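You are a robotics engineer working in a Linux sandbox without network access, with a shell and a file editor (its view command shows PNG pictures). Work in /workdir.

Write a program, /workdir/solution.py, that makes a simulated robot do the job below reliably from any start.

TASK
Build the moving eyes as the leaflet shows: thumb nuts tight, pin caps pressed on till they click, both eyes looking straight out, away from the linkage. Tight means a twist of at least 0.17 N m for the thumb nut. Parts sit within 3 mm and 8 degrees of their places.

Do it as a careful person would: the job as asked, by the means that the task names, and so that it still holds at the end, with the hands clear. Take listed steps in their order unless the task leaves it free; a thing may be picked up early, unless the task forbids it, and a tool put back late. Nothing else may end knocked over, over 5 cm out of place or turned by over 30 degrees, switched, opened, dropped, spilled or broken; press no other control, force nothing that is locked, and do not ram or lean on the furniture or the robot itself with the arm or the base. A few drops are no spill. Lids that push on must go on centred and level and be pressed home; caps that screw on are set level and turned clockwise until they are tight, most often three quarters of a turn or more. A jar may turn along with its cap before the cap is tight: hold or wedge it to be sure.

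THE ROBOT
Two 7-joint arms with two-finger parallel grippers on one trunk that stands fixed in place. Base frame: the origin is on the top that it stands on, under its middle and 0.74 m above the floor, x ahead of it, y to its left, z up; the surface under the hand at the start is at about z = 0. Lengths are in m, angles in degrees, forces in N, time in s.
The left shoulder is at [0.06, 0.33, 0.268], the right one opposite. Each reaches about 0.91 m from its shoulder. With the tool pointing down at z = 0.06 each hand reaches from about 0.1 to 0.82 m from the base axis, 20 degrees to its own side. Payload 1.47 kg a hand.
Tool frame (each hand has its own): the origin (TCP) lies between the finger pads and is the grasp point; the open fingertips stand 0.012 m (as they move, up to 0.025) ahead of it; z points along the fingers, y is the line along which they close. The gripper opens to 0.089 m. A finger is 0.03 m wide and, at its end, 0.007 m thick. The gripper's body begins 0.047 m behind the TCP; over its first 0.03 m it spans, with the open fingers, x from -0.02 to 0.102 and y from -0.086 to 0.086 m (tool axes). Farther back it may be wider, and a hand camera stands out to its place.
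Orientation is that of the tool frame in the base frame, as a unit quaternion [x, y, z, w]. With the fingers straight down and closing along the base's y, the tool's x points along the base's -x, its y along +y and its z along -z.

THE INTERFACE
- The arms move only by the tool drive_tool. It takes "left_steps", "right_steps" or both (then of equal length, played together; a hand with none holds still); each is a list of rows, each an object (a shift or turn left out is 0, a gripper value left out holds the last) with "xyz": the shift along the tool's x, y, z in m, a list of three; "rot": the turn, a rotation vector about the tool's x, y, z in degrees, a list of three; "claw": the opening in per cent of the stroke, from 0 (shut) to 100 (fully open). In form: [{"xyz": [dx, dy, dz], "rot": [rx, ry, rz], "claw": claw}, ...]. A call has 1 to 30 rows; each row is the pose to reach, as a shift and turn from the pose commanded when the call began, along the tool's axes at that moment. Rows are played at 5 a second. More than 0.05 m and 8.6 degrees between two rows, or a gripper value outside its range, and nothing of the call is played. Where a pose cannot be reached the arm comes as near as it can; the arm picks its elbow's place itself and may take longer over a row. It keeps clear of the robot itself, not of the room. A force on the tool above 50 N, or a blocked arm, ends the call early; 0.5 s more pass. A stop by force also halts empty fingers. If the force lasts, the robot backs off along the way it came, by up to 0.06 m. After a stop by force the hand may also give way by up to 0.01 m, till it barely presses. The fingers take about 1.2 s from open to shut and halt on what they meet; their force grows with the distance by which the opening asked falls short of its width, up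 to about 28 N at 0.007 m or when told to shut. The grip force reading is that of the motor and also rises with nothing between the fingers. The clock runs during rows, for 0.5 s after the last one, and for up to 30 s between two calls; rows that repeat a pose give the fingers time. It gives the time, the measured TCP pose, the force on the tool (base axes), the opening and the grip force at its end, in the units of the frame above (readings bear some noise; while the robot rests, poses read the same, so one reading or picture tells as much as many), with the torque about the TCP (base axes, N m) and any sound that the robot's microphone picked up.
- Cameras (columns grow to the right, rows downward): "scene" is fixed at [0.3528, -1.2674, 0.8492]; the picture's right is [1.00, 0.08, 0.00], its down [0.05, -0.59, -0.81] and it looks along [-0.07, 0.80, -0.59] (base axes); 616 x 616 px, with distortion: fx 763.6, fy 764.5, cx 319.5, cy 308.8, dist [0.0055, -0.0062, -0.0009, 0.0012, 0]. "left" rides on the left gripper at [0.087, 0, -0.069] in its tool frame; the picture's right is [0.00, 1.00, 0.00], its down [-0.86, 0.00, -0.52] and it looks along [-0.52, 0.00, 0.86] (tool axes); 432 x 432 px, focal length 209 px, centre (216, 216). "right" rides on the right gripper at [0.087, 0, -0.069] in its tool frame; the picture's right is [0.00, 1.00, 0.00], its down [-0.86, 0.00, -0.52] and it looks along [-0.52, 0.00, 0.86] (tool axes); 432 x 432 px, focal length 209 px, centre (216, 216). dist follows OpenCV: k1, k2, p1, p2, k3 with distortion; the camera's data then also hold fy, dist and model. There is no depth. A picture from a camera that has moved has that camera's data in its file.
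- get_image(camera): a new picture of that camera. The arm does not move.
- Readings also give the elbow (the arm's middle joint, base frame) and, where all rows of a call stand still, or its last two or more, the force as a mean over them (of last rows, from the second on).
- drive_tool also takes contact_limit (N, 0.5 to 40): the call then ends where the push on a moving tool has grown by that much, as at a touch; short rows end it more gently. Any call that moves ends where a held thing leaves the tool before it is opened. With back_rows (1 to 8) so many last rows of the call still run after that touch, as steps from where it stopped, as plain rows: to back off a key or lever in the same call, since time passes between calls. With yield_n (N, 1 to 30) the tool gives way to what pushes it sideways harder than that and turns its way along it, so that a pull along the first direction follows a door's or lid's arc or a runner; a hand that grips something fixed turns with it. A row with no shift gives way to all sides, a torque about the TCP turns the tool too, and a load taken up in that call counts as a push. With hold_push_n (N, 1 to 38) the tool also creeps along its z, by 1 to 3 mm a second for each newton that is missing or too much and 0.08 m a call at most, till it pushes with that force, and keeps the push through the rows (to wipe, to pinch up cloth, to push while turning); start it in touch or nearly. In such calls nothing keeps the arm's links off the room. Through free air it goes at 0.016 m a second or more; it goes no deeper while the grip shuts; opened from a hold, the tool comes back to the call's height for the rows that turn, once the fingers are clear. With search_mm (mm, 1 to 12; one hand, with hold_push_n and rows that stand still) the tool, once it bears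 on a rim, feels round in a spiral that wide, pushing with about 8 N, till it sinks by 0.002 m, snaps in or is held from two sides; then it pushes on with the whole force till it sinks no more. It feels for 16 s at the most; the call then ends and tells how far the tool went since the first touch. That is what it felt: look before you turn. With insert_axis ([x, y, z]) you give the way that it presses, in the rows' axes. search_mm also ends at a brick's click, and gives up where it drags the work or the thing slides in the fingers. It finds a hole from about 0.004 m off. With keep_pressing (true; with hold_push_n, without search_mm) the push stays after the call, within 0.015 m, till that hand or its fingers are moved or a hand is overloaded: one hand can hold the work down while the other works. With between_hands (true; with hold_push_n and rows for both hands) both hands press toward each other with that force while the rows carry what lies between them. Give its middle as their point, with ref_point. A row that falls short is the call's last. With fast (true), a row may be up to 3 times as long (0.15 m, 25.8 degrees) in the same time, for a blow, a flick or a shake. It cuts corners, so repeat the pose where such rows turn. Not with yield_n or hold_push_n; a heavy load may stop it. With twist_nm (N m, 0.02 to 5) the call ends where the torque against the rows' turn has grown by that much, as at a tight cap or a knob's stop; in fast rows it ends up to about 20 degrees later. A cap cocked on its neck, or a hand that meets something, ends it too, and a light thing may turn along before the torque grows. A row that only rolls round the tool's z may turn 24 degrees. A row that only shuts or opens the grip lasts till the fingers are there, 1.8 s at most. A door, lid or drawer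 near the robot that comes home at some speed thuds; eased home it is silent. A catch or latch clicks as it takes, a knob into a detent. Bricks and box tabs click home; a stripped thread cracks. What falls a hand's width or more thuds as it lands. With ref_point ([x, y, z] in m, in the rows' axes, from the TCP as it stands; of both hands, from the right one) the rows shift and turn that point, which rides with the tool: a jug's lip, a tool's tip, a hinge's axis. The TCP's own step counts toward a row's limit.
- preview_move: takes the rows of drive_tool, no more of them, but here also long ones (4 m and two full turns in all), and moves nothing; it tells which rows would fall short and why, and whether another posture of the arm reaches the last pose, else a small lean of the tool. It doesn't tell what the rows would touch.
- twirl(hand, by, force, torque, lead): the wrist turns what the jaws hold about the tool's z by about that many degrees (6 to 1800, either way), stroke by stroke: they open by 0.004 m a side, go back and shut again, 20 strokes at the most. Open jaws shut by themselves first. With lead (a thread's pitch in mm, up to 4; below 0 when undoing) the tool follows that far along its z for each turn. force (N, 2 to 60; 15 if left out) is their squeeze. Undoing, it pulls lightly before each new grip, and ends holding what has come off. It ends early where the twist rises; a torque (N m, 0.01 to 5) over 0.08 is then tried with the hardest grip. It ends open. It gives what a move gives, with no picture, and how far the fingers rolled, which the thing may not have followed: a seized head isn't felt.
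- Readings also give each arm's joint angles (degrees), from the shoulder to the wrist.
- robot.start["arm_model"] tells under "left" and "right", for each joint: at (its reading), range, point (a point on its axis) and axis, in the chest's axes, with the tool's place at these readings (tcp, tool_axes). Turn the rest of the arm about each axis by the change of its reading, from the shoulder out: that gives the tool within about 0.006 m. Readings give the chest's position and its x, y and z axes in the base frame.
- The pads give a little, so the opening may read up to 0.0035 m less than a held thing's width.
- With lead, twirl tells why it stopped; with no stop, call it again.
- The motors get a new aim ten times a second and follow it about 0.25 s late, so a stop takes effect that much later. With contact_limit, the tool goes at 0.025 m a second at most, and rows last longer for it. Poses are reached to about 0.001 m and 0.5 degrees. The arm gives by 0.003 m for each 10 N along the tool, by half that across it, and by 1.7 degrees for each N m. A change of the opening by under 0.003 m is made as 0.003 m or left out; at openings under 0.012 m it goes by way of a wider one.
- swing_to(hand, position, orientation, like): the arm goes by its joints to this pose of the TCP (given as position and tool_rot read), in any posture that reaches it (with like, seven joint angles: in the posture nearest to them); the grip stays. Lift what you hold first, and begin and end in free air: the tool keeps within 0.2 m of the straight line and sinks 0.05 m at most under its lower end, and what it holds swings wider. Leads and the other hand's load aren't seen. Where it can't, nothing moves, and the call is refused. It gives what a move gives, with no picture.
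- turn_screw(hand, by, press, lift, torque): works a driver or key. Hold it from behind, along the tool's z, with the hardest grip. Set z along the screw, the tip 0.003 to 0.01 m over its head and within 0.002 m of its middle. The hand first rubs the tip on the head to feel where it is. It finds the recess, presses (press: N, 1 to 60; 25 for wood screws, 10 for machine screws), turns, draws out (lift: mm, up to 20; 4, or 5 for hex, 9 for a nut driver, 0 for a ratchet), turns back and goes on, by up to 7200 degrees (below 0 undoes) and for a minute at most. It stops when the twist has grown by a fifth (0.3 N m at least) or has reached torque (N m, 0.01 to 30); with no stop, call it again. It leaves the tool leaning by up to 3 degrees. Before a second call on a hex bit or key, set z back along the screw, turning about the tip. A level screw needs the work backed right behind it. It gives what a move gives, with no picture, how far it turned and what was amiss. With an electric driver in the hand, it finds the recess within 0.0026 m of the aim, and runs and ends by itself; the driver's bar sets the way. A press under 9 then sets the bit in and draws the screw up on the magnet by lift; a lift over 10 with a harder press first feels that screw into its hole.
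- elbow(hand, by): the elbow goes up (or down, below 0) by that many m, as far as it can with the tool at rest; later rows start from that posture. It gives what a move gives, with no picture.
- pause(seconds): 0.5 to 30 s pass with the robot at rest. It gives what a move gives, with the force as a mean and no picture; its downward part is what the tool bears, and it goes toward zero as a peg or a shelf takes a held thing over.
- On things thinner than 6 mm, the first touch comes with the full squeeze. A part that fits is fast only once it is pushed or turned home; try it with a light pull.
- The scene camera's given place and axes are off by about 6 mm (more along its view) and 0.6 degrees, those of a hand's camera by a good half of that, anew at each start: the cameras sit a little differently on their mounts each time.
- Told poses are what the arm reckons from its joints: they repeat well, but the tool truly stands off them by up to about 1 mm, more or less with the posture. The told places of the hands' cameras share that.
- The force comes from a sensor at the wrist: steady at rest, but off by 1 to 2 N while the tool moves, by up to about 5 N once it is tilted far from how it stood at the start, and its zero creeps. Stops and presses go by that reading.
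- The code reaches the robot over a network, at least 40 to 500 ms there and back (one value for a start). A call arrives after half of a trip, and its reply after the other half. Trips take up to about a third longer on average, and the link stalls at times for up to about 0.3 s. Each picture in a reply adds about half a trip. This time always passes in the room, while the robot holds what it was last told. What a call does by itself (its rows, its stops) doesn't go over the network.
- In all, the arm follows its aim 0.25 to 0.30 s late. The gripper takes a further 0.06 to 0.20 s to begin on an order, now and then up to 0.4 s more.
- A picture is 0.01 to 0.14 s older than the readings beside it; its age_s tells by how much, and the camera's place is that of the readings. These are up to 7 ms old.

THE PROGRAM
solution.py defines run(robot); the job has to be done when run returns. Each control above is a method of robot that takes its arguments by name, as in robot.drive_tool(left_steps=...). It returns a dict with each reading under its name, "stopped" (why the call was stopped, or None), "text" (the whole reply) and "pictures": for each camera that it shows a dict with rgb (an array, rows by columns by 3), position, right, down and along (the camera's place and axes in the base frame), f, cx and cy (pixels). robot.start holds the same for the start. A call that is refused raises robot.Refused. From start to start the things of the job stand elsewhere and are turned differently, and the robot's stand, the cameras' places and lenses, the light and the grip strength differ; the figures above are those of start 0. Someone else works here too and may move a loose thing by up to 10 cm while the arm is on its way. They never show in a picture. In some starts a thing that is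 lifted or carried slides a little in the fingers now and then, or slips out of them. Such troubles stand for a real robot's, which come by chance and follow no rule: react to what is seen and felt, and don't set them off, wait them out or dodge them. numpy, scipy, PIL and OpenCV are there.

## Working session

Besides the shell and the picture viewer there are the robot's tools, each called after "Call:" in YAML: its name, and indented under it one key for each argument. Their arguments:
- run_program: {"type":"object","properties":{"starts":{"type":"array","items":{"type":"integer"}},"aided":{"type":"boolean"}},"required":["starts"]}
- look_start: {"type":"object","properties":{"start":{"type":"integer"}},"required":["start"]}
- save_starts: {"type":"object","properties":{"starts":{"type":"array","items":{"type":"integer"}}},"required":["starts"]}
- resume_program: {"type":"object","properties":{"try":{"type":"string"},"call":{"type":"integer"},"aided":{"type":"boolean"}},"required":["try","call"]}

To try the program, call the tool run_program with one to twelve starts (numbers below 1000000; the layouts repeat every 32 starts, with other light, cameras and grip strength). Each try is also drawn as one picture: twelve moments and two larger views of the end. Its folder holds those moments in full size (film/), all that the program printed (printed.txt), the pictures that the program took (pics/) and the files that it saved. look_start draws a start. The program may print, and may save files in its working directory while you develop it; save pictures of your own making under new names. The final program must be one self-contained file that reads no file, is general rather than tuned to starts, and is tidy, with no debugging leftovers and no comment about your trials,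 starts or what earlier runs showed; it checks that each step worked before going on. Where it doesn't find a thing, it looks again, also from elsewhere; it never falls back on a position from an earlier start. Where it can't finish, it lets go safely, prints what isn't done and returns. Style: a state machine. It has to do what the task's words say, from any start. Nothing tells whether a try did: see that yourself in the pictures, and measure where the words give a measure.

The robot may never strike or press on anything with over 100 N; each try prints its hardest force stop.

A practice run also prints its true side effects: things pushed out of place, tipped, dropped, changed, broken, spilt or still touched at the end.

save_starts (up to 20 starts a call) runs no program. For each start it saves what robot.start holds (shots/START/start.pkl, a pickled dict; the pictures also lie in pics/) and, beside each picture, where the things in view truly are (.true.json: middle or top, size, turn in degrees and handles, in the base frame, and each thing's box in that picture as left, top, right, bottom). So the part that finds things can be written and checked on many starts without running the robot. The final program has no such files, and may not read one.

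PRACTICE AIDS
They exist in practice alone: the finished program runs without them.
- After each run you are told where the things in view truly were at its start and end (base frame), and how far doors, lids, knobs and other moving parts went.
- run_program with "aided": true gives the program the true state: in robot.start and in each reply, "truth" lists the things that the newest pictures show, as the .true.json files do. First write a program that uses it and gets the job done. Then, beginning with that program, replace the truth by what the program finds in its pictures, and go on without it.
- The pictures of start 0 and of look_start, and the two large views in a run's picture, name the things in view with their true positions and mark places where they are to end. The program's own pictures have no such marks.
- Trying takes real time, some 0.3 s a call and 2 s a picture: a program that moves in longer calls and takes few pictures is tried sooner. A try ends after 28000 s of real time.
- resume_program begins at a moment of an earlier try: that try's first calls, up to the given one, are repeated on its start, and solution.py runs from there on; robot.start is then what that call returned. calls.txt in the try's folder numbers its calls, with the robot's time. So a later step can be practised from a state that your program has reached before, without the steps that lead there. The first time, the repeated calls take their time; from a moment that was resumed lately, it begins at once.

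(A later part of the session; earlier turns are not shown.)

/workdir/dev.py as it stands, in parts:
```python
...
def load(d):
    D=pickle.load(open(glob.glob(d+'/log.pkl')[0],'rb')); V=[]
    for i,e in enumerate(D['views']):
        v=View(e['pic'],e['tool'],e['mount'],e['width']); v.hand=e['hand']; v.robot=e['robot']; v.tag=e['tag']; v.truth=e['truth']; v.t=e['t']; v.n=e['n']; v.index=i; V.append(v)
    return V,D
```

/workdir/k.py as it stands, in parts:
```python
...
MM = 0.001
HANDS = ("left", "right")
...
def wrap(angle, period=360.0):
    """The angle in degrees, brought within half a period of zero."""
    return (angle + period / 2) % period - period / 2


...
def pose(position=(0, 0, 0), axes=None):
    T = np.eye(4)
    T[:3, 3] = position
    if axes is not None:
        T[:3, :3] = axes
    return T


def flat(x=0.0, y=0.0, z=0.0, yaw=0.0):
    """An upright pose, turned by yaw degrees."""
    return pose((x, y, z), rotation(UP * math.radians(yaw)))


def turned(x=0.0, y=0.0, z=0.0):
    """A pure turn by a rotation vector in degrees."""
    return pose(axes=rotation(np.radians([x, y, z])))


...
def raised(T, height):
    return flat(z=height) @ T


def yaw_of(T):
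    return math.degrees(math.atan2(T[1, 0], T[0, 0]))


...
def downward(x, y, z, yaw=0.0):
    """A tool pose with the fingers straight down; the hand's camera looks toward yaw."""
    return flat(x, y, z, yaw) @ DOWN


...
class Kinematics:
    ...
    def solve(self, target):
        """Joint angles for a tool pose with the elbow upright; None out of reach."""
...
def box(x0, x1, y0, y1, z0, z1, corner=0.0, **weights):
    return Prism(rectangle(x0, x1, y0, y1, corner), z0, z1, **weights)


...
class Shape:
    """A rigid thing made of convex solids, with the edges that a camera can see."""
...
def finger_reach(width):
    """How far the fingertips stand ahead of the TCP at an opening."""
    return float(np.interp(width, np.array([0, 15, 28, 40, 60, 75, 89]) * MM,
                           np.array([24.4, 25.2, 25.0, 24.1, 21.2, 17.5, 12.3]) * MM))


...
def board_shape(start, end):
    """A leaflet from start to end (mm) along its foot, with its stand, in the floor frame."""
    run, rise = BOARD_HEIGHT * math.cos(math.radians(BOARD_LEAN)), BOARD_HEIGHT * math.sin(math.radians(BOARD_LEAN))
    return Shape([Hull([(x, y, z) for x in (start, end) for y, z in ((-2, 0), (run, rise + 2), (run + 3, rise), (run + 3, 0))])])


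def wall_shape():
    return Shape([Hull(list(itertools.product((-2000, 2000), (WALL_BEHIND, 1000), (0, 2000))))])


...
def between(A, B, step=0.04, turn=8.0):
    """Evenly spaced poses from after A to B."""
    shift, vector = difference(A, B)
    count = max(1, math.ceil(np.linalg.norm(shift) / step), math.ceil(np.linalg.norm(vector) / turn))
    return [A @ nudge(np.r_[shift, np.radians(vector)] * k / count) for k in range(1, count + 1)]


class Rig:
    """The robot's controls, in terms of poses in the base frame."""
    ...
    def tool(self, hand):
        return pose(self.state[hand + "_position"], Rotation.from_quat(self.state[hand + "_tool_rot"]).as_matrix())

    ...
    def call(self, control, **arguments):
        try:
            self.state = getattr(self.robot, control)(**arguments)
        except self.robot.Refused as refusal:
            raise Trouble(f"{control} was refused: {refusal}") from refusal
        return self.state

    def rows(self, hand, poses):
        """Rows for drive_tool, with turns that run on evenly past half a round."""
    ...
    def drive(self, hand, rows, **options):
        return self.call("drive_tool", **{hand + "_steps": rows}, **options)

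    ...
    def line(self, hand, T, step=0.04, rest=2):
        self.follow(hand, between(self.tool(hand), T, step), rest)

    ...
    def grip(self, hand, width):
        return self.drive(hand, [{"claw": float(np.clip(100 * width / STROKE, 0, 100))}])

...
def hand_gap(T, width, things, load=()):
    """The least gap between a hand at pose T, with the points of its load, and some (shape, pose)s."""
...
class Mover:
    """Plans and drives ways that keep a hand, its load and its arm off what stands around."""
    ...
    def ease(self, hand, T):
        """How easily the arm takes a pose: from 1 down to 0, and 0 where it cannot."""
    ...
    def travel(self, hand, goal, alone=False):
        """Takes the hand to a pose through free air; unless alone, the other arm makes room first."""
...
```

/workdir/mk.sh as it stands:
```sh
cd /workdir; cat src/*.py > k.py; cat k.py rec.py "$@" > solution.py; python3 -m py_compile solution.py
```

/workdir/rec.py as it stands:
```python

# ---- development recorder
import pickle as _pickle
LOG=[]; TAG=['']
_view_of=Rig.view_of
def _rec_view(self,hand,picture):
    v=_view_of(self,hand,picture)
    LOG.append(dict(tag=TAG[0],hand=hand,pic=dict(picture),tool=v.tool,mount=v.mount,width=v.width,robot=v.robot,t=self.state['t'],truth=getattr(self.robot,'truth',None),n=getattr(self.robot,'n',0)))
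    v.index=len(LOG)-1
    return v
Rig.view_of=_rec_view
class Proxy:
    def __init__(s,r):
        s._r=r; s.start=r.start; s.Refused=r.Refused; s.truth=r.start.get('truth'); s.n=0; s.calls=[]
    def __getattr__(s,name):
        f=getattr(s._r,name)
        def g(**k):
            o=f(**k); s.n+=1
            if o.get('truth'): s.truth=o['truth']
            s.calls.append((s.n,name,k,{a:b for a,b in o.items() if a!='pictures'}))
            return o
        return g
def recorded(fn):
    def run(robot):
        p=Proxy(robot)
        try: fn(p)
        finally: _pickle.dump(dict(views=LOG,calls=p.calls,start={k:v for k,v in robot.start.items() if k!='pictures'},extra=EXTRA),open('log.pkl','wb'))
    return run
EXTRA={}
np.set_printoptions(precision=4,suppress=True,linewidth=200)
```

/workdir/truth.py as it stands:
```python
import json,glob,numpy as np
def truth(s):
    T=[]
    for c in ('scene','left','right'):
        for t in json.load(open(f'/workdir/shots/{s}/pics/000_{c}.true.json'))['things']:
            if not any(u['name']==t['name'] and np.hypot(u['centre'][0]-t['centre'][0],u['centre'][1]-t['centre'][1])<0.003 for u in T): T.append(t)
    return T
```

View /workdir/tmp/a.png

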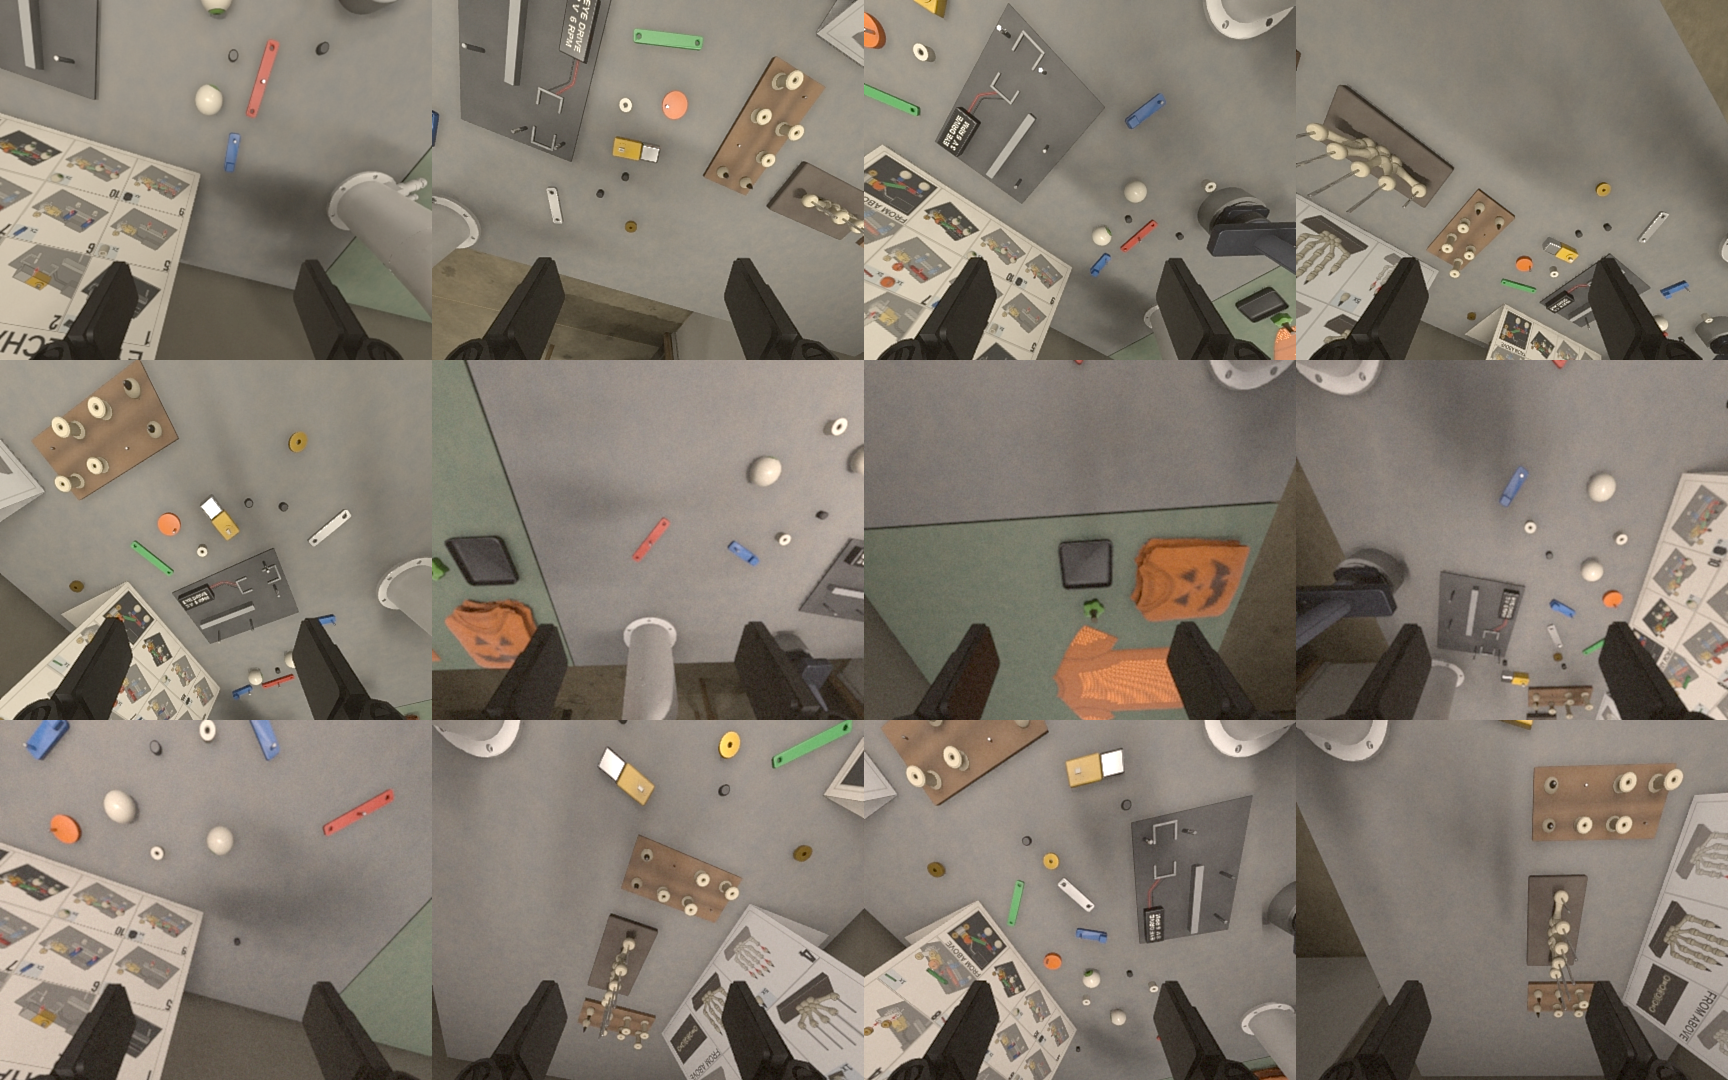

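Call:
run_program:
  starts: [1,4,5,6,9,13,14,16,23,26]
  aided: true

```text
start 1: the program ran to its end; ended at 43 s after 28 calls; force stops 0; side effects: none; picture: runs/014_start1/film.png
truly, at the start (base frame, m): eye drive plate middle [0.35, -0.144, 0.024], turned -45.0 degrees; white spacer middle [0.187, 0.009, 0.009], turned 86.0 degrees; blue eye lever middle [0.133, -0.177, 0.013], turned 81.0 degrees; eyeball middle [0.241, -0.237, 0.017], turned 172.0 degrees; white spacer middle [0.295, 0.107, 0.009], turned -140.0 degrees; blue eye lever middle [0.111, -0.074, 0.013], turned 62.0 degrees; eyeball middle [0.258, 0.037, 0.017], turned 115.0 degrees; gear motor middle [0.568, -0.303, 0.017], turned 22.0 degrees; motor strap middle [0.609, -0.2, 0.004], turned -41.0 degrees; orange crank wheel middle [0.242, -0.358, 0.014], turned 56.0 degrees; red tie bar middle [0.14, 0.075, 0.012], turned -125.0 degrees; green link middle [0.458, -0.056, 0.004], turned -81.0 degrees; thumb nut middle [0.481, -0.239, 0.007], turned -3.0 degrees; thumb nut middle [0.499, -0.348, 0.007], turned -10.0 degrees; pin cap middle [0.357, 0.067, 0.007], turned -130.0 degrees; pin cap middle [0.167, 0.209, 0.007], turned -164.0 degrees
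truly, at the end (base frame, m): eye drive plate middle [0.35, -0.144, 0.024], turned -45.0 degrees; white spacer middle [0.187, 0.009, 0.009], turned 86.0 degrees; blue eye lever middle [0.133, -0.177, 0.013], turned 81.0 degrees; eyeball middle [0.241, -0.237, 0.017], turned 172.0 degrees; white spacer middle [0.295, 0.107, 0.009], turned -140.0 degrees; blue eye lever middle [0.111, -0.074, 0.013], turned 62.0 degrees; eyeball middle [0.258, 0.037, 0.017], turned 115.0 degrees; gear motor middle [0.568, -0.303, 0.017], turned 22.0 degrees; motor strap middle [0.609, -0.2, 0.004], turned -41.0 degrees; orange crank wheel middle [0.242, -0.358, 0.014], turned 56.0 degrees; red tie bar middle [0.14, 0.075, 0.012], turned -125.0 degrees; green link middle [0.458, -0.056, 0.004], turned -81.0 degrees; thumb nut middle [0.481, -0.239, 0.007], turned -3.0 degrees; thumb nut middle [0.499, -0.348, 0.007], turned -10.0 degrees; pin cap middle [0.357, 0.067, 0.007], turned -130.0 degrees; pin cap middle [0.167, 0.209, 0.007], turned -164.0 degrees
plane 246 -45.5 [0.2423 0.2382 0.    ]
TROUBLE the right hand has no way to [0.099 0.229 0.3  ]
48 701 42.1

start 4: the program ran to its end; ended at 81 s after 55 calls; force stops 0; side effects: none; picture: runs/014_start4/film.png
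truly, at the start (base frame, m): eye drive plate middle [0.346, 0.251, 0.024], turned -90.0 degrees; white spacer middle [0.186, 0.347, 0.009], turned -69.0 degrees; blue eye lever middle [0.416, 0.501, 0.013], turned 45.0 degrees; eyeball middle [0.489, 0.475, 0.017], turned -96.0 degrees; white spacer middle [0.51, 0.538, 0.009], turned -121.0 degrees; blue eye lever middle [0.271, 0.409, 0.013], turned -25.0 degrees; eyeball middle [0.487, 0.635, 0.017], turned -41.0 degrees; gear motor middle [0.163, 0.178, 0.017], turned -43.0 degrees; motor strap middle [0.219, 0.03, 0.004], turned 152.0 degrees; orange crank wheel middle [0.49, 0.191, 0.014], turned 159.0 degrees; red tie bar middle [0.263, 0.533, 0.012], turned 56.0 degrees; green link middle [0.541, -0.052, 0.004], turned -9.0 degrees; thumb nut middle [0.358, 0.019, 0.007], turned -92.0 degrees; thumb nut middle [0.405, -0.045, 0.007], turned 112.0 degrees; pin cap middle [0.348, 0.412, 0.007], turned 178.0 degrees; pin cap middle [0.55, 0.531, 0.007], turned 154.0 degrees
truly, at the end (base frame, m): eye drive plate middle [0.346, 0.251, 0.024], turned -90.0 degrees; white spacer middle [0.186, 0.347, 0.009], turned -69.0 degrees; blue eye lever middle [0.416, 0.501, 0.013], turned 45.0 degrees; eyeball middle [0.489, 0.475, 0.017], turned -96.0 degrees; white spacer middle [0.51, 0.538, 0.009], turned -121.0 degrees; blue eye lever middle [0.271, 0.409, 0.013], turned -25.0 degrees; eyeball middle [0.487, 0.635, 0.017], turned -41.0 degrees; gear motor middle [0.163, 0.178, 0.017], turned -43.0 degrees; motor strap middle [0.219, 0.03, 0.004], turned 152.0 degrees; orange crank wheel middle [0.49, 0.191, 0.014], turned 159.0 degrees; red tie bar middle [0.263, 0.533, 0.012], turned 56.0 degrees; green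 link middle [0.541, -0.052, 0.004], turned -9.0 degrees; thumb nut middle [0.358, 0.019, 0.007], turned -92.0 degrees; thumb nut middle [0.405, -0.045, 0.007], turned 112.0 degrees; pin cap middle [0.348, 0.412, 0.007], turned 178.0 degrees; pin cap middle [0.55, 0.531, 0.007], turned 154.0 degrees
plane 141 -89.5 [0.5363 0.0047 0.    ]
3 933 80.8

start 5: the program ran to its end; ended at 38 s after 31 calls; force stops 0; side effects: none; picture: runs/014_start5/film.png
truly, at the start (base frame, m): eye drive plate middle [0.35, -0.144, 0.024], turned -45.0 degrees; white spacer middle [0.053, -0.141, 0.009], turned 96.0 degrees; blue eye lever middle [0.338, 0.241, 0.013], turned 170.0 degrees; eyeball middle [0.353, 0.035, 0.017], turned 28.0 degrees; white spacer middle [0.249, 0.212, 0.009], turned 134.0 degrees; blue eye lever middle [0.207, 0.031, 0.013], turned -26.0 degrees; eyeball middle [0.307, 0.09, 0.017], turned -98.0 degrees; gear motor middle [0.463, -0.391, 0.017], turned -36.0 degrees; motor strap middle [0.336, -0.334, 0.004], turned 14.0 degrees; orange crank wheel middle [0.585, -0.276, 0.014], turned -120.0 degrees; red tie bar middle [0.12, 0.025, 0.012], turned 159.0 degrees; green link middle [0.765, -0.145, 0.004], turned 173.0 degrees; thumb nut middle [0.409, -0.521, 0.007], turned -61.0 degrees; thumb nut middle [0.496, -0.278, 0.007], turned 19.0 degrees; pin cap middle [0.195, -0.058, 0.007], turned -13.0 degrees; pin cap middle [0.402, -0.005, 0.007], turned 132.0 degrees
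truly, at the end (base frame, m): eye drive plate middle [0.35, -0.144, 0.024], turned -45.0 degrees; white spacer middle [0.053, -0.141, 0.009], turned 96.0 degrees; blue eye lever middle [0.338, 0.241, 0.013], turned 170.0 degrees; eyeball middle [0.353, 0.035, 0.017], turned 28.0 degrees; white spacer middle [0.249, 0.212, 0.009], turned 134.0 degrees; blue eye lever middle [0.207, 0.031, 0.013], turned -26.0 degrees; eyeball middle [0.307, 0.09, 0.017], turned -98.0 degrees; gear motor middle [0.463, -0.391, 0.017], turned -36.0 degrees; motor strap middle [0.336, -0.334, 0.004], turned 14.0 degrees; orange crank wheel middle [0.585, -0.276, 0.014], turned -120.0 degrees; red tie bar middle [0.12, 0.025, 0.012], turned 159.0 degrees; green link middle [0.765, -0.145, 0.004], turned 173.0 degrees; thumb nut middle [0.409, -0.521, 0.007], turned -61.0 degrees; thumb nut middle [0.496, -0.278, 0.007], turned 19.0 degrees; pin cap middle [0.195, -0.058, 0.007], turned -13.0 degrees; pin cap middle [0.402, -0.005, 0.007], turned 132.0 degrees
plane 205 -44.5 [0.2344 0.2385 0.    ]
TROUBLE the right hand has no way to [0.099 0.229 0.3  ]
46 693 37.3

start 6: the program ran to its end; ended at 35 s after 29 calls; force stops 0; side effects: none; picture: runs/014_start6/film.png
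truly, at the start (base frame, m): eye drive plate middle [0.321, -0.221, 0.024], turned 48.0 degrees; white spacer middle [0.207, -0.015, 0.009], turned 36.0 degrees; blue eye lever middle [0.175, 0.12, 0.013], turned -129.0 degrees; eyeball middle [0.178, 0.036, 0.017], turned 28.0 degrees; white spacer middle [0.308, 0.07, 0.009], turned -93.0 degrees; blue eye lever middle [0.349, 0.241, 0.013], turned 74.0 degrees; eyeball middle [0.317, -0.03, 0.017], turned -17.0 degrees; gear motor middle [0.552, -0.379, 0.017], turned -132.0 degrees; motor strap middle [0.52, -0.257, 0.004], turned -112.0 degrees; orange crank wheel middle [0.709, -0.163, 0.014], turned -125.0 degrees; red tie bar middle [0.146, -0.074, 0.012], turned -19.0 degrees; green link middle [0.6, -0.211, 0.004], turned -57.0 degrees; thumb nut middle [0.39, -0.484, 0.007], turned -172.0 degrees; thumb nut middle [0.48, -0.16, 0.007], turned 67.0 degrees; pin cap middle [0.475, -0.071, 0.007], turned -74.0 degrees; pin cap middle [0.409, -0.028, 0.007], turned -172.0 degrees
truly, at the end (base frame, m): eye drive plate middle [0.321, -0.221, 0.024], turned 48.0 degrees; white spacer middle [0.207, -0.015, 0.009], turned 36.0 degrees; blue eye lever middle [0.175, 0.12, 0.013], turned -129.0 degrees; eyeball middle [0.178, 0.036, 0.017], turned 28.0 degrees; white spacer middle [0.308, 0.07, 0.009], turned -93.0 degrees; blue eye lever middle [0.349, 0.241, 0.013], turned 74.0 degrees; eyeball middle [0.317, -0.03, 0.017], turned -17.0 degrees; gear motor middle [0.552, -0.379, 0.017], turned -132.0 degrees; motor strap middle [0.52, -0.257, 0.004], turned -112.0 degrees; orange crank wheel middle [0.709, -0.163, 0.014], turned -125.0 degrees; red tie bar middle [0.146, -0.074, 0.012], turned -19.0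 degrees; green link middle [0.6, -0.211, 0.004], turned -57.0 degrees; thumb nut middle [0.39, -0.484, 0.007], turned -172.0 degrees; thumb nut middle [0.48, -0.16, 0.007], turned 67.0 degrees; pin cap middle [0.475, -0.071, 0.007], turned -74.0 degrees; pin cap middle [0.409, -0.028, 0.007], turned -172.0 degrees
plane 224 -45.5 [0.2441 0.2399 0.    ]
TROUBLE the right hand has no way to [0.099 0.229 0.3  ]
51 704 35.4

start 9: the program ran to its end; ended at 37 s after 29 calls; force stops 0; side effects: none; picture: runs/014_start9/film.png
truly, at the start (base frame, m): eye drive plate middle [0.35, -0.144, 0.024], turned -45.0 degrees; white spacer middle [0.183, -0.003, 0.009], turned -75.0 degrees; blue eye lever middle [0.09, 0.163, 0.013], turned 136.0 degrees; eyeball middle [0.264, 0.021, 0.017], turned -82.0 degrees; white spacer middle [0.12, -0.178, 0.009], turned 171.0 degrees; blue eye lever middle [0.074, -0.084, 0.013], turned 31.0 degrees; eyeball middle [0.286, 0.107, 0.017], turned 43.0 degrees; gear motor middle [0.509, -0.111, 0.017], turned 105.0 degrees; motor strap middle [0.601, -0.226, 0.004], turned -175.0 degrees; orange crank wheel middle [0.346, -0.431, 0.014], turned -86.0 degrees; red tie bar middle [0.196, 0.089, 0.012], turned -34.0 degrees; green link middle [0.466, -0.292, 0.004], turned -43.0 degrees; thumb nut middle [0.243, -0.368, 0.007], turned 109.0 degrees; thumb nut middle [0.223, -0.222, 0.007], turned 32.0 degrees; pin cap middle [0.231, 0.197, 0.007], turned -115.0 degrees; pin cap middle [0.093, 0.068, 0.007], turned -177.0 degrees
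truly, at the end (base frame, m): eye drive plate middle [0.35, -0.144, 0.024], turned -45.0 degrees; white spacer middle [0.183, -0.003, 0.009], turned -75.0 degrees; blue eye lever middle [0.09, 0.163, 0.013], turned 136.0 degrees; eyeball middle [0.264, 0.021, 0.017], turned -82.0 degrees; white spacer middle [0.12, -0.178, 0.009], turned 171.0 degrees; blue eye lever middle [0.074, -0.084, 0.013], turned 31.0 degrees; eyeball middle [0.286, 0.107, 0.017], turned 43.0 degrees; gear motor middle [0.509, -0.111, 0.017], turned 105.0 degrees; motor strap middle [0.601, -0.226, 0.004], turned -175.0 degrees; orange crank wheel middle [0.346, -0.431, 0.014], turned -86.0 degrees; red tie bar middle [0.196, 0.089, 0.012], turned -34.0 degrees; green link middle [0.466, -0.292, 0.004], turned -43.0 degrees; thumb nut middle [0.243, -0.368, 0.007], turned 109.0 degrees; thumb nut middle [0.223, -0.222, 0.007], turned 32.0 degrees; pin cap middle [0.231, 0.197, 0.007], turned -115.0 degrees; pin cap middle [0.093, 0.068, 0.007], turned -177.0 degrees
plane 235 -44.0 [0.2291 0.2372 0.    ]
TROUBLE the right hand has no way to [0.099 0.229 0.3  ]
46 692 36.7

start 13: the program ran to its end; ended at 68 s after 44 calls; force stops 0; side effects: none; picture: runs/014_start13/film.png
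truly, at the start (base frame, m): eye drive plate middle [0.346, -0.149, 0.024], turned -90.0 degrees; white spacer middle [0.33, 0.034, 0.009], turned 32.0 degrees; blue eye lever middle [0.163, -0.157, 0.013], turned 46.0 degrees; eyeball middle [0.484, -0.239, 0.017], turned 43.0 degrees; white spacer middle [0.447, 0.146, 0.009], turned -122.0 degrees; blue eye lever middle [0.466, 0.006, 0.013], turned -84.0 degrees; eyeball middle [0.541, 0.118, 0.017], turned 109.0 degrees; gear motor middle [0.168, -0.282, 0.017], turned -83.0 degrees; motor strap middle [0.494, -0.097, 0.004], turned 80.0 degrees; orange crank wheel middle [0.408, -0.35, 0.014], turned -24.0 degrees; red tie bar middle [0.251, 0.133, 0.012], turned 89.0 degrees; green link middle [0.477, -0.379, 0.004], turned -75.0 degrees; thumb nut middle [0.364, -0.411, 0.007], turned -14.0 degrees; thumb nut middle [0.59, -0.412, 0.007], turned -148.0 degrees; pin cap middle [0.381, 0.07, 0.007], turned 169.0 degrees; pin cap middle [0.395, 0.215, 0.007], turned -164.0 degrees
truly, at the end (base frame, m): eye drive plate middle [0.346, -0.149, 0.024], turned -90.0 degrees; white spacer middle [0.33, 0.034, 0.009], turned 32.0 degrees; blue eye lever middle [0.163, -0.157, 0.013], turned 46.0 degrees; eyeball middle [0.484, -0.239, 0.017], turned 43.0 degrees; white spacer middle [0.447, 0.146, 0.009], turned -122.0 degrees; blue eye lever middle [0.466, 0.006, 0.013], turned -84.0 degrees; eyeball middle [0.541, 0.118, 0.017], turned 109.0 degrees; gear motor middle [0.168, -0.282, 0.017], turned -83.0 degrees; motor strap middle [0.494, -0.097, 0.004], turned 80.0 degrees; orange crank wheel middle [0.408, -0.35, 0.014], turned -24.0 degrees; red tie bar middle [0.251, 0.133, 0.012], turned 89.0 degrees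; green link middle [0.477, -0.379, 0.004], turned -75.0 degrees; thumb nut middle [0.364, -0.411, 0.007], turned -14.0 degrees; thumb nut middle [0.59, -0.412, 0.007], turned -148.0 degrees; pin cap middle [0.381, 0.07, 0.007], turned 169.0 degrees; pin cap middle [0.395, 0.215, 0.007], turned -164.0 degrees
plane 171 -89.5 [0.5276 0.0046 0.    ]
14 930 67.5

start 14: the program ran to its end; ended at 34 s after 26 calls; force stops 0; side effects: none; picture: runs/014_start14/film.png
truly, at the start (base frame, m): eye drive plate middle [0.375, -0.164, 0.024], turned 138.0 degrees; white spacer middle [0.324, 0.273, 0.009], turned 4.0 degrees; blue eye lever middle [0.222, -0.07, 0.013], turned 144.0 degrees; eyeball middle [0.096, 0.058, 0.017], turned 153.0 degrees; white spacer middle [0.285, 0.179, 0.009], turned -121.0 degrees; blue eye lever middle [0.136, -0.245, 0.013], turned -39.0 degrees; eyeball middle [0.244, 0.01, 0.017], turned 32.0 degrees; gear motor middle [0.509, -0.454, 0.017], turned -34.0 degrees; motor strap middle [0.302, -0.402, 0.004], turned -45.0 degrees; orange crank wheel middle [0.331, -0.335, 0.014], turned 77.0 degrees; red tie bar middle [0.222, 0.09, 0.012], turned 53.0 degrees; green link middle [0.651, -0.258, 0.004], turned 56.0 degrees; thumb nut middle [0.568, -0.2, 0.007], turned 78.0 degrees; thumb nut middle [0.54, -0.136, 0.007], turned -148.0 degrees; pin cap middle [0.682, -0.179, 0.007], turned -52.0 degrees; pin cap middle [0.533, -0.324, 0.007], turned 97.0 degrees
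truly, at the end (base frame, m): eye drive plate middle [0.375, -0.164, 0.024], turned 138.0 degrees; white spacer middle [0.324, 0.273, 0.009], turned 4.0 degrees; blue eye lever middle [0.222, -0.07, 0.013], turned 144.0 degrees; eyeball middle [0.096, 0.058, 0.017], turned 153.0 degrees; white spacer middle [0.285, 0.179, 0.009], turned -121.0 degrees; blue eye lever middle [0.136, -0.245, 0.013], turned -39.0 degrees; eyeball middle [0.244, 0.01, 0.017], turned 32.0 degrees; gear motor middle [0.509, -0.454, 0.017], turned -34.0 degrees; motor strap middle [0.302, -0.402, 0.004], turned -45.0 degrees; orange crank wheel middle [0.331, -0.335, 0.014], turned 77.0 degrees; red tie bar middle [0.222, 0.09, 0.012], turned 53.0 degrees; green link middle [0.651, -0.258, 0.004], turned 56.0 degrees; thumb nut middle [0.568, -0.2, 0.007], turned 78.0 degrees; thumb nut middle [0.54, -0.136, 0.007], turned -148.0 degrees; pin cap middle [0.091, -0.051, 0.007], turned 145.0 degrees; pin cap middle [0.107, 0.131, 0.007], turned -179.0 degrees
plane 300 -43.5 [0.2155 0.2271 0.    ]
TROUBLE the right hand has no way to [0.099 0.229 0.3  ]
42 682 33.6

start 16: the program ran to its end; ended at 47 s after 30 calls; force stops 0; side effects: none; picture: runs/014_start16/film.png
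truly, at the start (base frame, m): eye drive plate middle [0.272, -0.274, 0.024], turned -134.0 degrees; white spacer middle [0.099, 0.108, 0.009], turned -140.0 degrees; blue eye lever middle [0.274, -0.081, 0.013], turned 19.0 degrees; eyeball middle [0.169, -0.009, 0.017], turned 13.0 degrees; white spacer middle [0.28, 0.129, 0.009], turned -92.0 degrees; blue eye lever middle [0.249, 0.176, 0.013], turned 29.0 degrees; eyeball middle [0.231, 0.037, 0.017], turned 126.0 degrees; gear motor middle [0.372, -0.45, 0.017], turned -153.0 degrees; motor strap middle [0.621, -0.252, 0.004], turned -134.0 degrees; orange crank wheel middle [0.443, -0.106, 0.014], turned 7.0 degrees; red tie bar middle [0.17, -0.137, 0.012], turned 120.0 degrees; green link middle [0.359, -0.023, 0.004], turned -133.0 degrees; thumb nut middle [0.52, -0.25, 0.007], turned 94.0 degrees; thumb nut middle [0.34, -0.134, 0.007], turned -2.0 degrees; pin cap middle [0.217, -0.047, 0.007], turned 104.0 degrees; pin cap middle [0.36, 0.208, 0.007], turned -145.0 degrees
truly, at the end (base frame, m): eye drive plate middle [0.272, -0.274, 0.024], turned -134.0 degrees; white spacer middle [0.099, 0.108, 0.009], turned -140.0 degrees; blue eye lever middle [0.274, -0.081, 0.013], turned 19.0 degrees; eyeball middle [0.169, -0.009, 0.017], turned 13.0 degrees; white spacer middle [0.28, 0.129, 0.009], turned -92.0 degrees; blue eye lever middle [0.249, 0.176, 0.013], turned 29.0 degrees; eyeball middle [0.231, 0.037, 0.017], turned 126.0 degrees; gear motor middle [0.372, -0.45, 0.017], turned -153.0 degrees; motor strap middle [0.621, -0.252, 0.004], turned -134.0 degrees; orange crank wheel middle [0.443, -0.106, 0.014], turned 7.0 degrees; red tie bar middle [0.17, -0.137, 0.012], turned 120.0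 degrees; green link middle [0.359, -0.023, 0.004], turned -133.0 degrees; thumb nut middle [0.52, -0.25, 0.007], turned 94.0 degrees; thumb nut middle [0.34, -0.134, 0.007], turned -2.0 degrees; pin cap middle [0.217, -0.047, 0.007], turned 104.0 degrees; pin cap middle [0.36, 0.208, 0.007], turned -145.0 degrees
plane 205 -45.0 [0.2362 0.2362 0.    ]
TROUBLE the right hand has no way to [0.099 0.228 0.3  ]
49 702 46.2

start 23: the program ran to its end; ended at 36 s after 29 calls; force stops 0; side effects: none; picture: runs/014_start23/film.png
truly, at the start (base frame, m): eye drive plate middle [0.296, -0.233, 0.024], turned 48.0 degrees; white spacer middle [0.465, -0.199, 0.009], turned 46.0 degrees; blue eye lever middle [0.416, -0.141, 0.013], turned 131.0 degrees; eyeball middle [0.148, -0.08, 0.017], turned 146.0 degrees; white spacer middle [0.28, 0.12, 0.009], turned 127.0 degrees; blue eye lever middle [0.249, -0.082, 0.013], turned -96.0 degrees; eyeball middle [0.445, -0.057, 0.017], turned 142.0 degrees; gear motor middle [0.499, -0.261, 0.017], turned -6.0 degrees; motor strap middle [0.345, -0.022, 0.004], turned -130.0 degrees; orange crank wheel middle [0.616, -0.271, 0.014], turned 106.0 degrees; red tie bar middle [0.143, 0.123, 0.012], turned -136.0 degrees; green link middle [0.478, -0.397, 0.004], turned 146.0 degrees; thumb nut middle [0.344, -0.446, 0.007], turned -107.0 degrees; thumb nut middle [0.393, -0.405, 0.007], turned 180.0 degrees; pin cap middle [0.165, 0.008, 0.007], turned 47.0 degrees; pin cap middle [0.226, 0.11, 0.007], turned 168.0 degrees
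truly, at the end (base frame, m): eye drive plate middle [0.296, -0.233, 0.024], turned 48.0 degrees; white spacer middle [0.465, -0.199, 0.009], turned 46.0 degrees; blue eye lever middle [0.416, -0.141, 0.013], turned 131.0 degrees; eyeball middle [0.148, -0.08, 0.017], turned 146.0 degrees; white spacer middle [0.28, 0.12, 0.009], turned 127.0 degrees; blue eye lever middle [0.249, -0.082, 0.013], turned -96.0 degrees; eyeball middle [0.445, -0.057, 0.017], turned 142.0 degrees; gear motor middle [0.499, -0.261, 0.017], turned -6.0 degrees; motor strap middle [0.345, -0.022, 0.004], turned -130.0 degrees; orange crank wheel middle [0.616, -0.271, 0.014], turned 106.0 degrees; red tie bar middle [0.143, 0.123, 0.012], turned -136.0 degrees; green link middle [0.478, -0.397, 0.004], turned 146.0 degrees; thumb nut middle [0.344, -0.446, 0.007], turned -107.0 degrees; thumb nut middle [0.393, -0.405, 0.007], turned 180.0 degrees; pin cap middle [0.165, 0.008, 0.007], turned 47.0 degrees; pin cap middle [0.226, 0.11, 0.007], turned 168.0 degrees
plane 235 -47.0 [0.2427 0.2263 0.    ]
TROUBLE the right hand has no way to [0.099 0.229 0.3  ]
52 701 36.1

start 26: the program ran to its end; ended at 53 s after 33 calls; force stops 0; side effects: none; picture: runs/014_start26/film.png
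truly, at the start (base frame, m): eye drive plate middle [0.296, -0.199, 0.024], turned -90.0 degrees; white spacer middle [0.171, -0.088, 0.009], turned 73.0 degrees; blue eye lever middle [0.403, 0.143, 0.013], turned -32.0 degrees; eyeball middle [0.513, 0.103, 0.017], turned -172.0 degrees; white spacer middle [0.369, -0.031, 0.009], turned -146.0 degrees; blue eye lever middle [0.201, 0.013, 0.013], turned -160.0 degrees; eyeball middle [0.434, -0.171, 0.017], turned -21.0 degrees; gear motor middle [0.163, -0.221, 0.017], turned -113.0 degrees; motor strap middle [0.35, -0.394, 0.004], turned 63.0 degrees; orange crank wheel middle [0.261, -0.455, 0.014], turned -4.0 degrees; red tie bar middle [0.437, -0.079, 0.012], turned -82.0 degrees; green link middle [0.257, -0.359, 0.004], turned -25.0 degrees; thumb nut middle [0.445, -0.41, 0.007], turned -81.0 degrees; thumb nut middle [0.421, -0.304, 0.007], turned -92.0 degrees; pin cap middle [0.33, 0.012, 0.007], turned 96.0 degrees; pin cap middle [0.464, 0.055, 0.007], turned -13.0 degrees
truly, at the end (base frame, m): eye drive plate middle [0.296, -0.199, 0.024], turned -90.0 degrees; white spacer middle [0.171, -0.088, 0.009], turned 73.0 degrees; blue eye lever middle [0.403, 0.143, 0.013], turned -32.0 degrees; eyeball middle [0.513, 0.103, 0.017], turned -172.0 degrees; white spacer middle [0.369, -0.031, 0.009], turned -146.0 degrees; blue eye lever middle [0.201, 0.013, 0.013], turned -160.0 degrees; eyeball middle [0.434, -0.171, 0.017], turned -21.0 degrees; gear motor middle [0.163, -0.221, 0.017], turned -113.0 degrees; motor strap middle [0.35, -0.394, 0.004], turned 63.0 degrees; orange crank wheel middle [0.261, -0.455, 0.014], turned -4.0 degrees; red tie bar middle [0.437, -0.079, 0.012], turned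 -82.0 degrees; green link middle [0.257, -0.359, 0.004], turned -25.0 degrees; thumb nut middle [0.445, -0.41, 0.007], turned -81.0 degrees; thumb nut middle [0.421, -0.304, 0.007], turned -92.0 degrees; pin cap middle [0.33, 0.012, 0.007], turned 96.0 degrees; pin cap middle [0.464, 0.055, 0.007], turned -13.0 degrees
plane 242 -90.0 [0.4923 0.     0.    ]
19 880 52.6
```

```bash
cd /workdir && cat > tmp/t5.py <<'E'
import sys; sys.path.insert(0,'/workdir')
from k import *
from truth import truth
for s in (2,3,7,10,11,12,17,18,19,21,22,25,27,30,31):
    T=truth(s); print(s,max((t['centre'][0]+t['centre'][1])*0.7071 for t in T).round(3) if 0 else round(max((t['centre'][0]+t['centre'][1])*0.7071 for t in T),3), [ (t['name'].split()[-1]) for t in T if (t['centre'][0]+t['centre'][1])*0.7071>0.29])
E
python3 tmp/t5.py
cat > e7.py <<'E'
import time
SPEC={'gear motor':(28,9,0,2,0),'motor strap':(18,1.5,0,2,0),'thumb nut':(24.8,4,0,0,0),'white spacer':(18,6,0,0,0),'blue eye lever':(18,1.5,-12,2,0),
'orange crank wheel':(38,1.5,0,0,-90),'red tie bar':(16,1.5,0,2,0),'green link':(14,1.5,0,2,0),'pin cap':(14,5,0,0,0),'eyeball':(40,7,0,0,-90)}
LA=math.degrees(math.atan2(36.9,72))
STEPS=[('gear motor',(61.5,38.5,5,0),1,45),('motor strap',(85.5,38.5,27,90),2,24),('thumb nut',(85.5,8.5,35,0),0,16),('thumb nut',(85.5,68.5,35,0),0,16),
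('white spacer',(-72.5,-56.5,5,0),0,39),('white spacer',(7.5,-56.5,5,0),0,39),('blue eye lever',(-72.5,-34,23,90),1,21),('blue eye lever',(7.5,-34,23,90),1,21),
('orange crank wheel',(39.5,38.5,29,-90),1,13),('red tie bar',(-32.5,-11.5,33,0),2,20),('green link',(3.5,6.95,41,LA),2,20),
('pin cap',(-72.5,-11.5,41,0),0,12),('pin cap',(7.5,-11.5,41,0),0,12),('pin cap',(-32.5,-11.5,49,0),0,12),('pin cap',(39.5,25.4,49,0),0,12),
('eyeball',(-72.5,-56.5,33,-90),1,14),('eyeball',(7.5,-56.5,33,-90),1,14)]
def tpose(t):
    return flat(t['centre'][0],t['centre'][1],t['foot_top_z'][0],t['yaw']+SPEC.get(t['name'],(0,)*5)[4])
class X:
    def __init__(s,robot):
        s.robot=robot; s.rig=Rig(robot); s.mv=Mover(s.rig); s.T=[]
        F=flat(0.236,0.236,0,-45); s.mv.room=[(board_shape(-2000,2000),F),(wall_shape(),F)]
    def look(s,h,tag):
        TAG[0]=tag; v=s.rig.look(h); s.merge(); return v
    def merge(s):
        for t in s.robot.truth or []:
            s.T=[u for u in s.T if not (u['name']==t['name'] and np.linalg.norm(np.array(u['centre'])-t['centre'])<0.012)]+[t]
    def near(s,name,p):
        return min([t for t in s.robot.truth if t['name']==name],key=lambda t:np.linalg.norm(np.array(t['centre'])-p),default=None)
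    def say(s,h,what,ref):
        r=s.rig.state; txt=r['text']
        extra=[l for l in txt.split('\n') if not l.startswith(('left_','right_','chest','t:'))]
        print('  ',what,'d',((s.rig.tool(h)[:3,3]-ref[:3,3])/MM).round(1),'F',r[h+'_ft_force'],'M',r[h+'_torque'],'w',r[h+'_grip_width'],r['stopped'],'|',' '.join(extra)[:260],'t',r['t'])
    def option(s,name,P,target,fold):
        w,tip,gx,gf,_=SPEC[name]; best=(0,None)
        for h in HANDS:
            for y in (range(0,360,30) if gf==0 else (0,180)):
                G=downward(gx*MM,0,tip*MM+finger_reach(w*MM),y); e=s.mv.ease(h,P@G)
                if e<=0 or hand_gap(P@G,w*MM+0.012,s.mv.room)<0.004: continue
                for k in ({0:range(0,360,30),1:(0,),2:(0,180)}[fold]):
                    Q=target@turned(z=k); e2=s.mv.ease(h,Q@G)
                    if e2>0 and hand_gap(Q@G,w*MM+0.012,s.mv.room)>0.01:
                        q1,q2=s.rig.arms[h].solve(P@G),s.rig.arms[h].solve(Q@G)
                        sc=min(e,e2)-abs(q2[6])/1000-abs(q1[6]-q2[6])/3000+1
                        if sc>best[0]: best=(sc,(h,G,Q))
        return best[1]
    def step(s,i):
        name,tg,fold,entry=STEPS[i]; rig=s.rig; w=SPEC[name][0]*MM
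        plate=tpose([t for t in s.T if 'plate' in t['name']][-1]); target=plate@flat(tg[0]*MM,tg[1]*MM,tg[2]*MM,tg[3])
        for t in s.T:
            if t['name']==name and t['foot_top_z'][0]<0.002:
                P=tpose(t); o=s.option(name,P,target,fold)
                if o: break
        else: print(i,name,'NO OPTION'); return
        h,G,Q=o; s.T.remove(t); print(i,name,h,'call',s.robot.n)
        s.mv.clutter=[(Shape([box(-113,113,-87,87,0,70)]),plate)]
        s.mv.travel(h,raised(P@G,0.07)); rig.grip(h,w+0.012); s.look(h,f'{i}:above'); P=tpose(s.near(name,P[:3,3]))
        if fold==0: P=flat(*P[:3,3],yaw_of(tpose(t)))
        s.T=[u for u in s.T if not (u['name']==name and np.linalg.norm(np.array(u['centre'][:2])-P[:2,3])<0.012)]
        rig.line(h,P@G); s.look(h,f'{i}:at'); rig.grip(h,w-0.008); s.say(h,'grip',P@G)
        rig.line(h,raised(P@G,0.03)); s.look(h,f'{i}:held')
        s.mv.travel(h,raised(Q@G,max(entry*MM+0.02,0.085-Q[2,3]))); s.look(h,f'{i}:high')
        rig.line(h,raised(Q@G,entry*MM)); s.look(h,f'{i}:hover')
        t=s.near(name,rig.tool(h)[:3,3]); H=tpose(t); pl=s.near('eye drive plate',plate[:3,3])
        print('   hover truth err',((H[:3,3]-raised(Q,entry*MM)[:3,3])/MM).round(1),round(wrap(yaw_of(H)-yaw_of(Q)),1),t['tilt'],pl and (pl['centre'],pl['yaw']))
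        d=Q[:3,3]-H[:3,3]; d[2]=0; E=pose(d)@Q@G
        rig.line(h,raised(E,entry*MM))
        rig.drive(h,rig.rows(h,between(rig.tool(h),raised(E,-0.004),0.003)),contact_limit=5); s.say(h,'down',E); s.look(h,f'{i}:down')
        if name=='thumb nut':
            rig.drive(h,[{}]*5,hold_push_n=8,search_mm=3); s.say(h,'search',E)
            for k in range(4):
                rig.call('twirl',hand=h,by=720,lead=1.0,torque=0.25); s.say(h,'twirl',E); s.look(h,f'{i}:twirl'); print('    ',s.near(name,Q[:3,3]),s.near('eye drive plate',Q[:3,3]))
                if rig.state['stopped']: break
        else:
            if rig.tool(h)[2,3]-E[2,3]>0.0015:
                rig.drive(h,[{}]*5,hold_push_n=12,search_mm=3); s.say(h,'search',E); s.look(h,f'{i}:search')
            if name in ('pin cap','eyeball','orange crank wheel'):
                rig.drive(h,[{}]*8,hold_push_n=25); s.say(h,'press',E); s.look(h,f'{i}:press')
        rig.grip(h,w+0.008); s.say(h,'open',E); s.look(h,f'{i}:open')
        rig.line(h,raised(rig.tool(h),0.06)); s.look(h,f'{i}:after'); t=s.near(name,Q[:3,3])
        print('   END',((tpose(t)[:3,3]-Q[:3,3])/MM).round(1),round(wrap(yaw_of(tpose(t))-yaw_of(Q)),1),t['tilt'],t['foot_top_z'])
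        s.T=[u for u in s.T if u['foot_top_z'][0]<0.002]
@recorded
def run(robot):
    x=X(robot); x.merge()
    for i in range(*RANGE):
        try: x.step(i)
        except Trouble as e: print('TROUBLE',e); break
RANGE=(0,6)
E
sh mk.sh e7.py; python3 -c "
import json;print(json.load(open('/workdir/shots/3/pics/000_scene.true.json'))['things'][:2])"
```

```text
2 0.346 ['link', 'cap']
3 0.414 ['lever', 'link', 'cap']
7 0.4 ['spacer', 'cap']
10 0.431 ['spacer', 'spacer', 'cap']
11 0.308 ['wheel', 'cap']
12 0.387 ['lever']
17 0.332 ['strap']
18 0.286 []
19 0.334 ['lever', 'link']
21 0.28 []
22 0.332 ['link', 'nut']
25 0.441 ['eyeball', 'strap', 'bar']
27 0.356 ['motor']
30 0.403 ['bar']
31 0.332 ['lever']
[{'name': 'eye drive plate', 'centre': [0.35, -0.144, 0.024], 'size': [0.225, 0.173, 0.047], 'yaw': -45.0, 'tilt': 0, 'foot_top_z': [0.0, 0.047], 'box': [196, 310, 348, 424]}, {'name': 'white spacer', 'centre': [0.189, 0.087, 0.009], 'size': [0.018, 0.018, 0.018], 'yaw': -19.0, 'tilt': 0, 'foot_top_z': [0.0, 0.018], 'box': [147, 454, 162, 472]}]
```

Call:
run_program:
  starts: [18]
  aided: true

```text
start 18: the program ran to its end; ended at 385 s after 133 calls; force stops 1, the hardest at 69 N; side effects: me base is still touched; picture: runs/015_start18/film.png
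truly, at the start (base frame, m): eye drive plate middle [0.35, -0.144, 0.024], turned -45.0 degrees; white spacer middle [0.259, -0.016, 0.009], turned 125.0 degrees; blue eye lever middle [0.19, -0.046, 0.013], turned 138.0 degrees; eyeball middle [0.216, 0.053, 0.017], turned 71.0 degrees; white spacer middle [0.28, 0.103, 0.009], turned 110.0 degrees; blue eye lever middle [0.214, 0.141, 0.013], turned 144.0 degrees; eyeball middle [0.146, -0.079, 0.017], turned 107.0 degrees; gear motor middle [0.323, -0.322, 0.017], turned -105.0 degrees; motor strap middle [0.387, -0.466, 0.004], turned 133.0 degrees; orange crank wheel middle [0.53, -0.24, 0.014], turned 34.0 degrees; red tie bar middle [0.109, -0.011, 0.012], turned -150.0 degrees; green link middle [0.646, -0.241, 0.004], turned -82.0 degrees; thumb nut middle [0.464, -0.372, 0.007], turned 149.0 degrees; thumb nut middle [0.458, -0.063, 0.007], turned 77.0 degrees; pin cap middle [0.498, -0.1, 0.007], turned -51.0 degrees; pin cap middle [0.393, -0.006, 0.007], turned 83.0 degrees
truly, at the end (base frame, m): eye drive plate middle [0.35, -0.146, 0.024], turned -46.0 degrees; white spacer middle [0.259, -0.134, 0.018], turned 103.0 degrees; blue eye lever middle [0.19, -0.046, 0.013], turned 138.0 degrees; eyeball middle [0.216, 0.053, 0.017], turned 71.0 degrees; white spacer middle [0.28, 0.103, 0.009], turned 110.0 degrees; blue eye lever middle [0.214, 0.141, 0.013], turned 144.0 degrees; eyeball middle [0.146, -0.079, 0.017], turned 107.0 degrees; gear motor middle [0.421, -0.162, 0.026], turned -46.0 degrees; motor strap middle [0.437, -0.18, 0.038], turned -136.0 degrees; orange crank wheel middle [0.53, -0.24, 0.014], turned 34.0 degrees; red tie bar middle [0.109, -0.011, 0.012], turned -150.0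 degrees; green link middle [0.646, -0.241, 0.004], turned -82.0 degrees; thumb nut middle [0.416, -0.201, 0.044], turned -158.0 degrees; thumb nut middle [0.458, -0.063, 0.007], turned 77.0 degrees; pin cap middle [0.495, -0.081, 0.007], turned -62.0 degrees; pin cap middle [0.393, -0.006, 0.007], turned 83.0 degrees
 the first touch: [-0.0033, -0.0001, -0.0122] stopped in row 5 (right hand): it sank and bears again, or is held from two sides; the commanded pose is now the measured on t 341.9
   twirl d [ -2.7   0.4 -39.2] F [0.2, 0.0, 0.6] M [0.02, 0.02, 0.0] w 0.0 the jaws are shut, and hold nothing | fingers rolled: 0.0 strokes: 0 stopped: the jaws are shut, and hold nothing t 344.4
     {'name': 'thumb nut', 'centre': [0.416, -0.201, 0.044], 'size': [0.025, 0.025, 0.013], 'yaw': -158.0, 'tilt': 0, 'foot_top_z': [0.037, 0.05]} {'name': 'eye drive plate', 'centre': [0.35, -0.146, 0.024], 'size': [0.225, 0.173, 0.047], 'yaw': -46.0, 'tilt': 0, 'foot_top_z': [0.0, 0.047]}
   open d [ -2.7   0.4 -39.3] F [0.1, -0.1, 0.7] M [0.01, 0.01, 0.0] w 0.0329 None | right joints allow a turn about the tool's z of: [200.0, -230.0] t 345.9
   END [-42.7 -41.1   2. ] 38.0 0 [0.037, 0.05]
4 white spacer left call 101
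   grip d [ 0.4 -0.5  0.2] F [0.0, -0.1, -0.2] M [0.01, 0.0, -0.01] w 0.0179 None | left joints allow a turn about the tool's z of: [190.0, -180.0] t 364.4
   hover truth err [ 0.   1.1 -1. ] 0.0 0 ([0.35, -0.146, 0.024], -46.0)
   down d [ 0.  -0.7 37.2] F [-0.3, 0.4, -0.2] M [0.0, -0.01, -0.01] w 0.0179 stopped in row 3 (left hand): the force on the tool changed by as much as was asked; the commanded pose now lies on the row's line, as far along as the tool got | left joints allow a turn about the tool's z of: [200.0, -220.0] stopped in row 3 (left hand): the force on the tool changed by as much as was asked; the commanded pose now lies on the row's line, as far along as the tool got t 372.5
   search d [0.  0.1 3.9] F [0.0, 0.2, 0.6] M [0.01, 0.01, -0.01] w 0.0179 stopped in row 5 (left hand): it sank and bears again, or is held from two sides; the commanded pose is now the measured one | left joints allow a turn about the tool's z of: [200.0, -220.0] the left tool went since the first touch: [-0.0001, 0.0007, -0.0332] stopped in row 5 (left hand): it sank and bears again, or is held from two sides; the commanded pose is now the measured one t 376.6
   open d [0.  0.1 3.9] F [0.0, 0.3, 0.1] M [-0.03, 0.01, 0.0] w 0.026 None | left joints allow a turn about the tool's z of: [200.0, -220.0] t 378.0
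   END [ 0.  -0.9  4. ] -1.0 0 [0.009, 0.027]
5 white spacer left call 128
TROUBLE the left hand did not get there: stopped in row 5 (left hand): the force on the tool passed its limit at 69 N (the readings are from after the stop); the commanded pose is now the measured one
```

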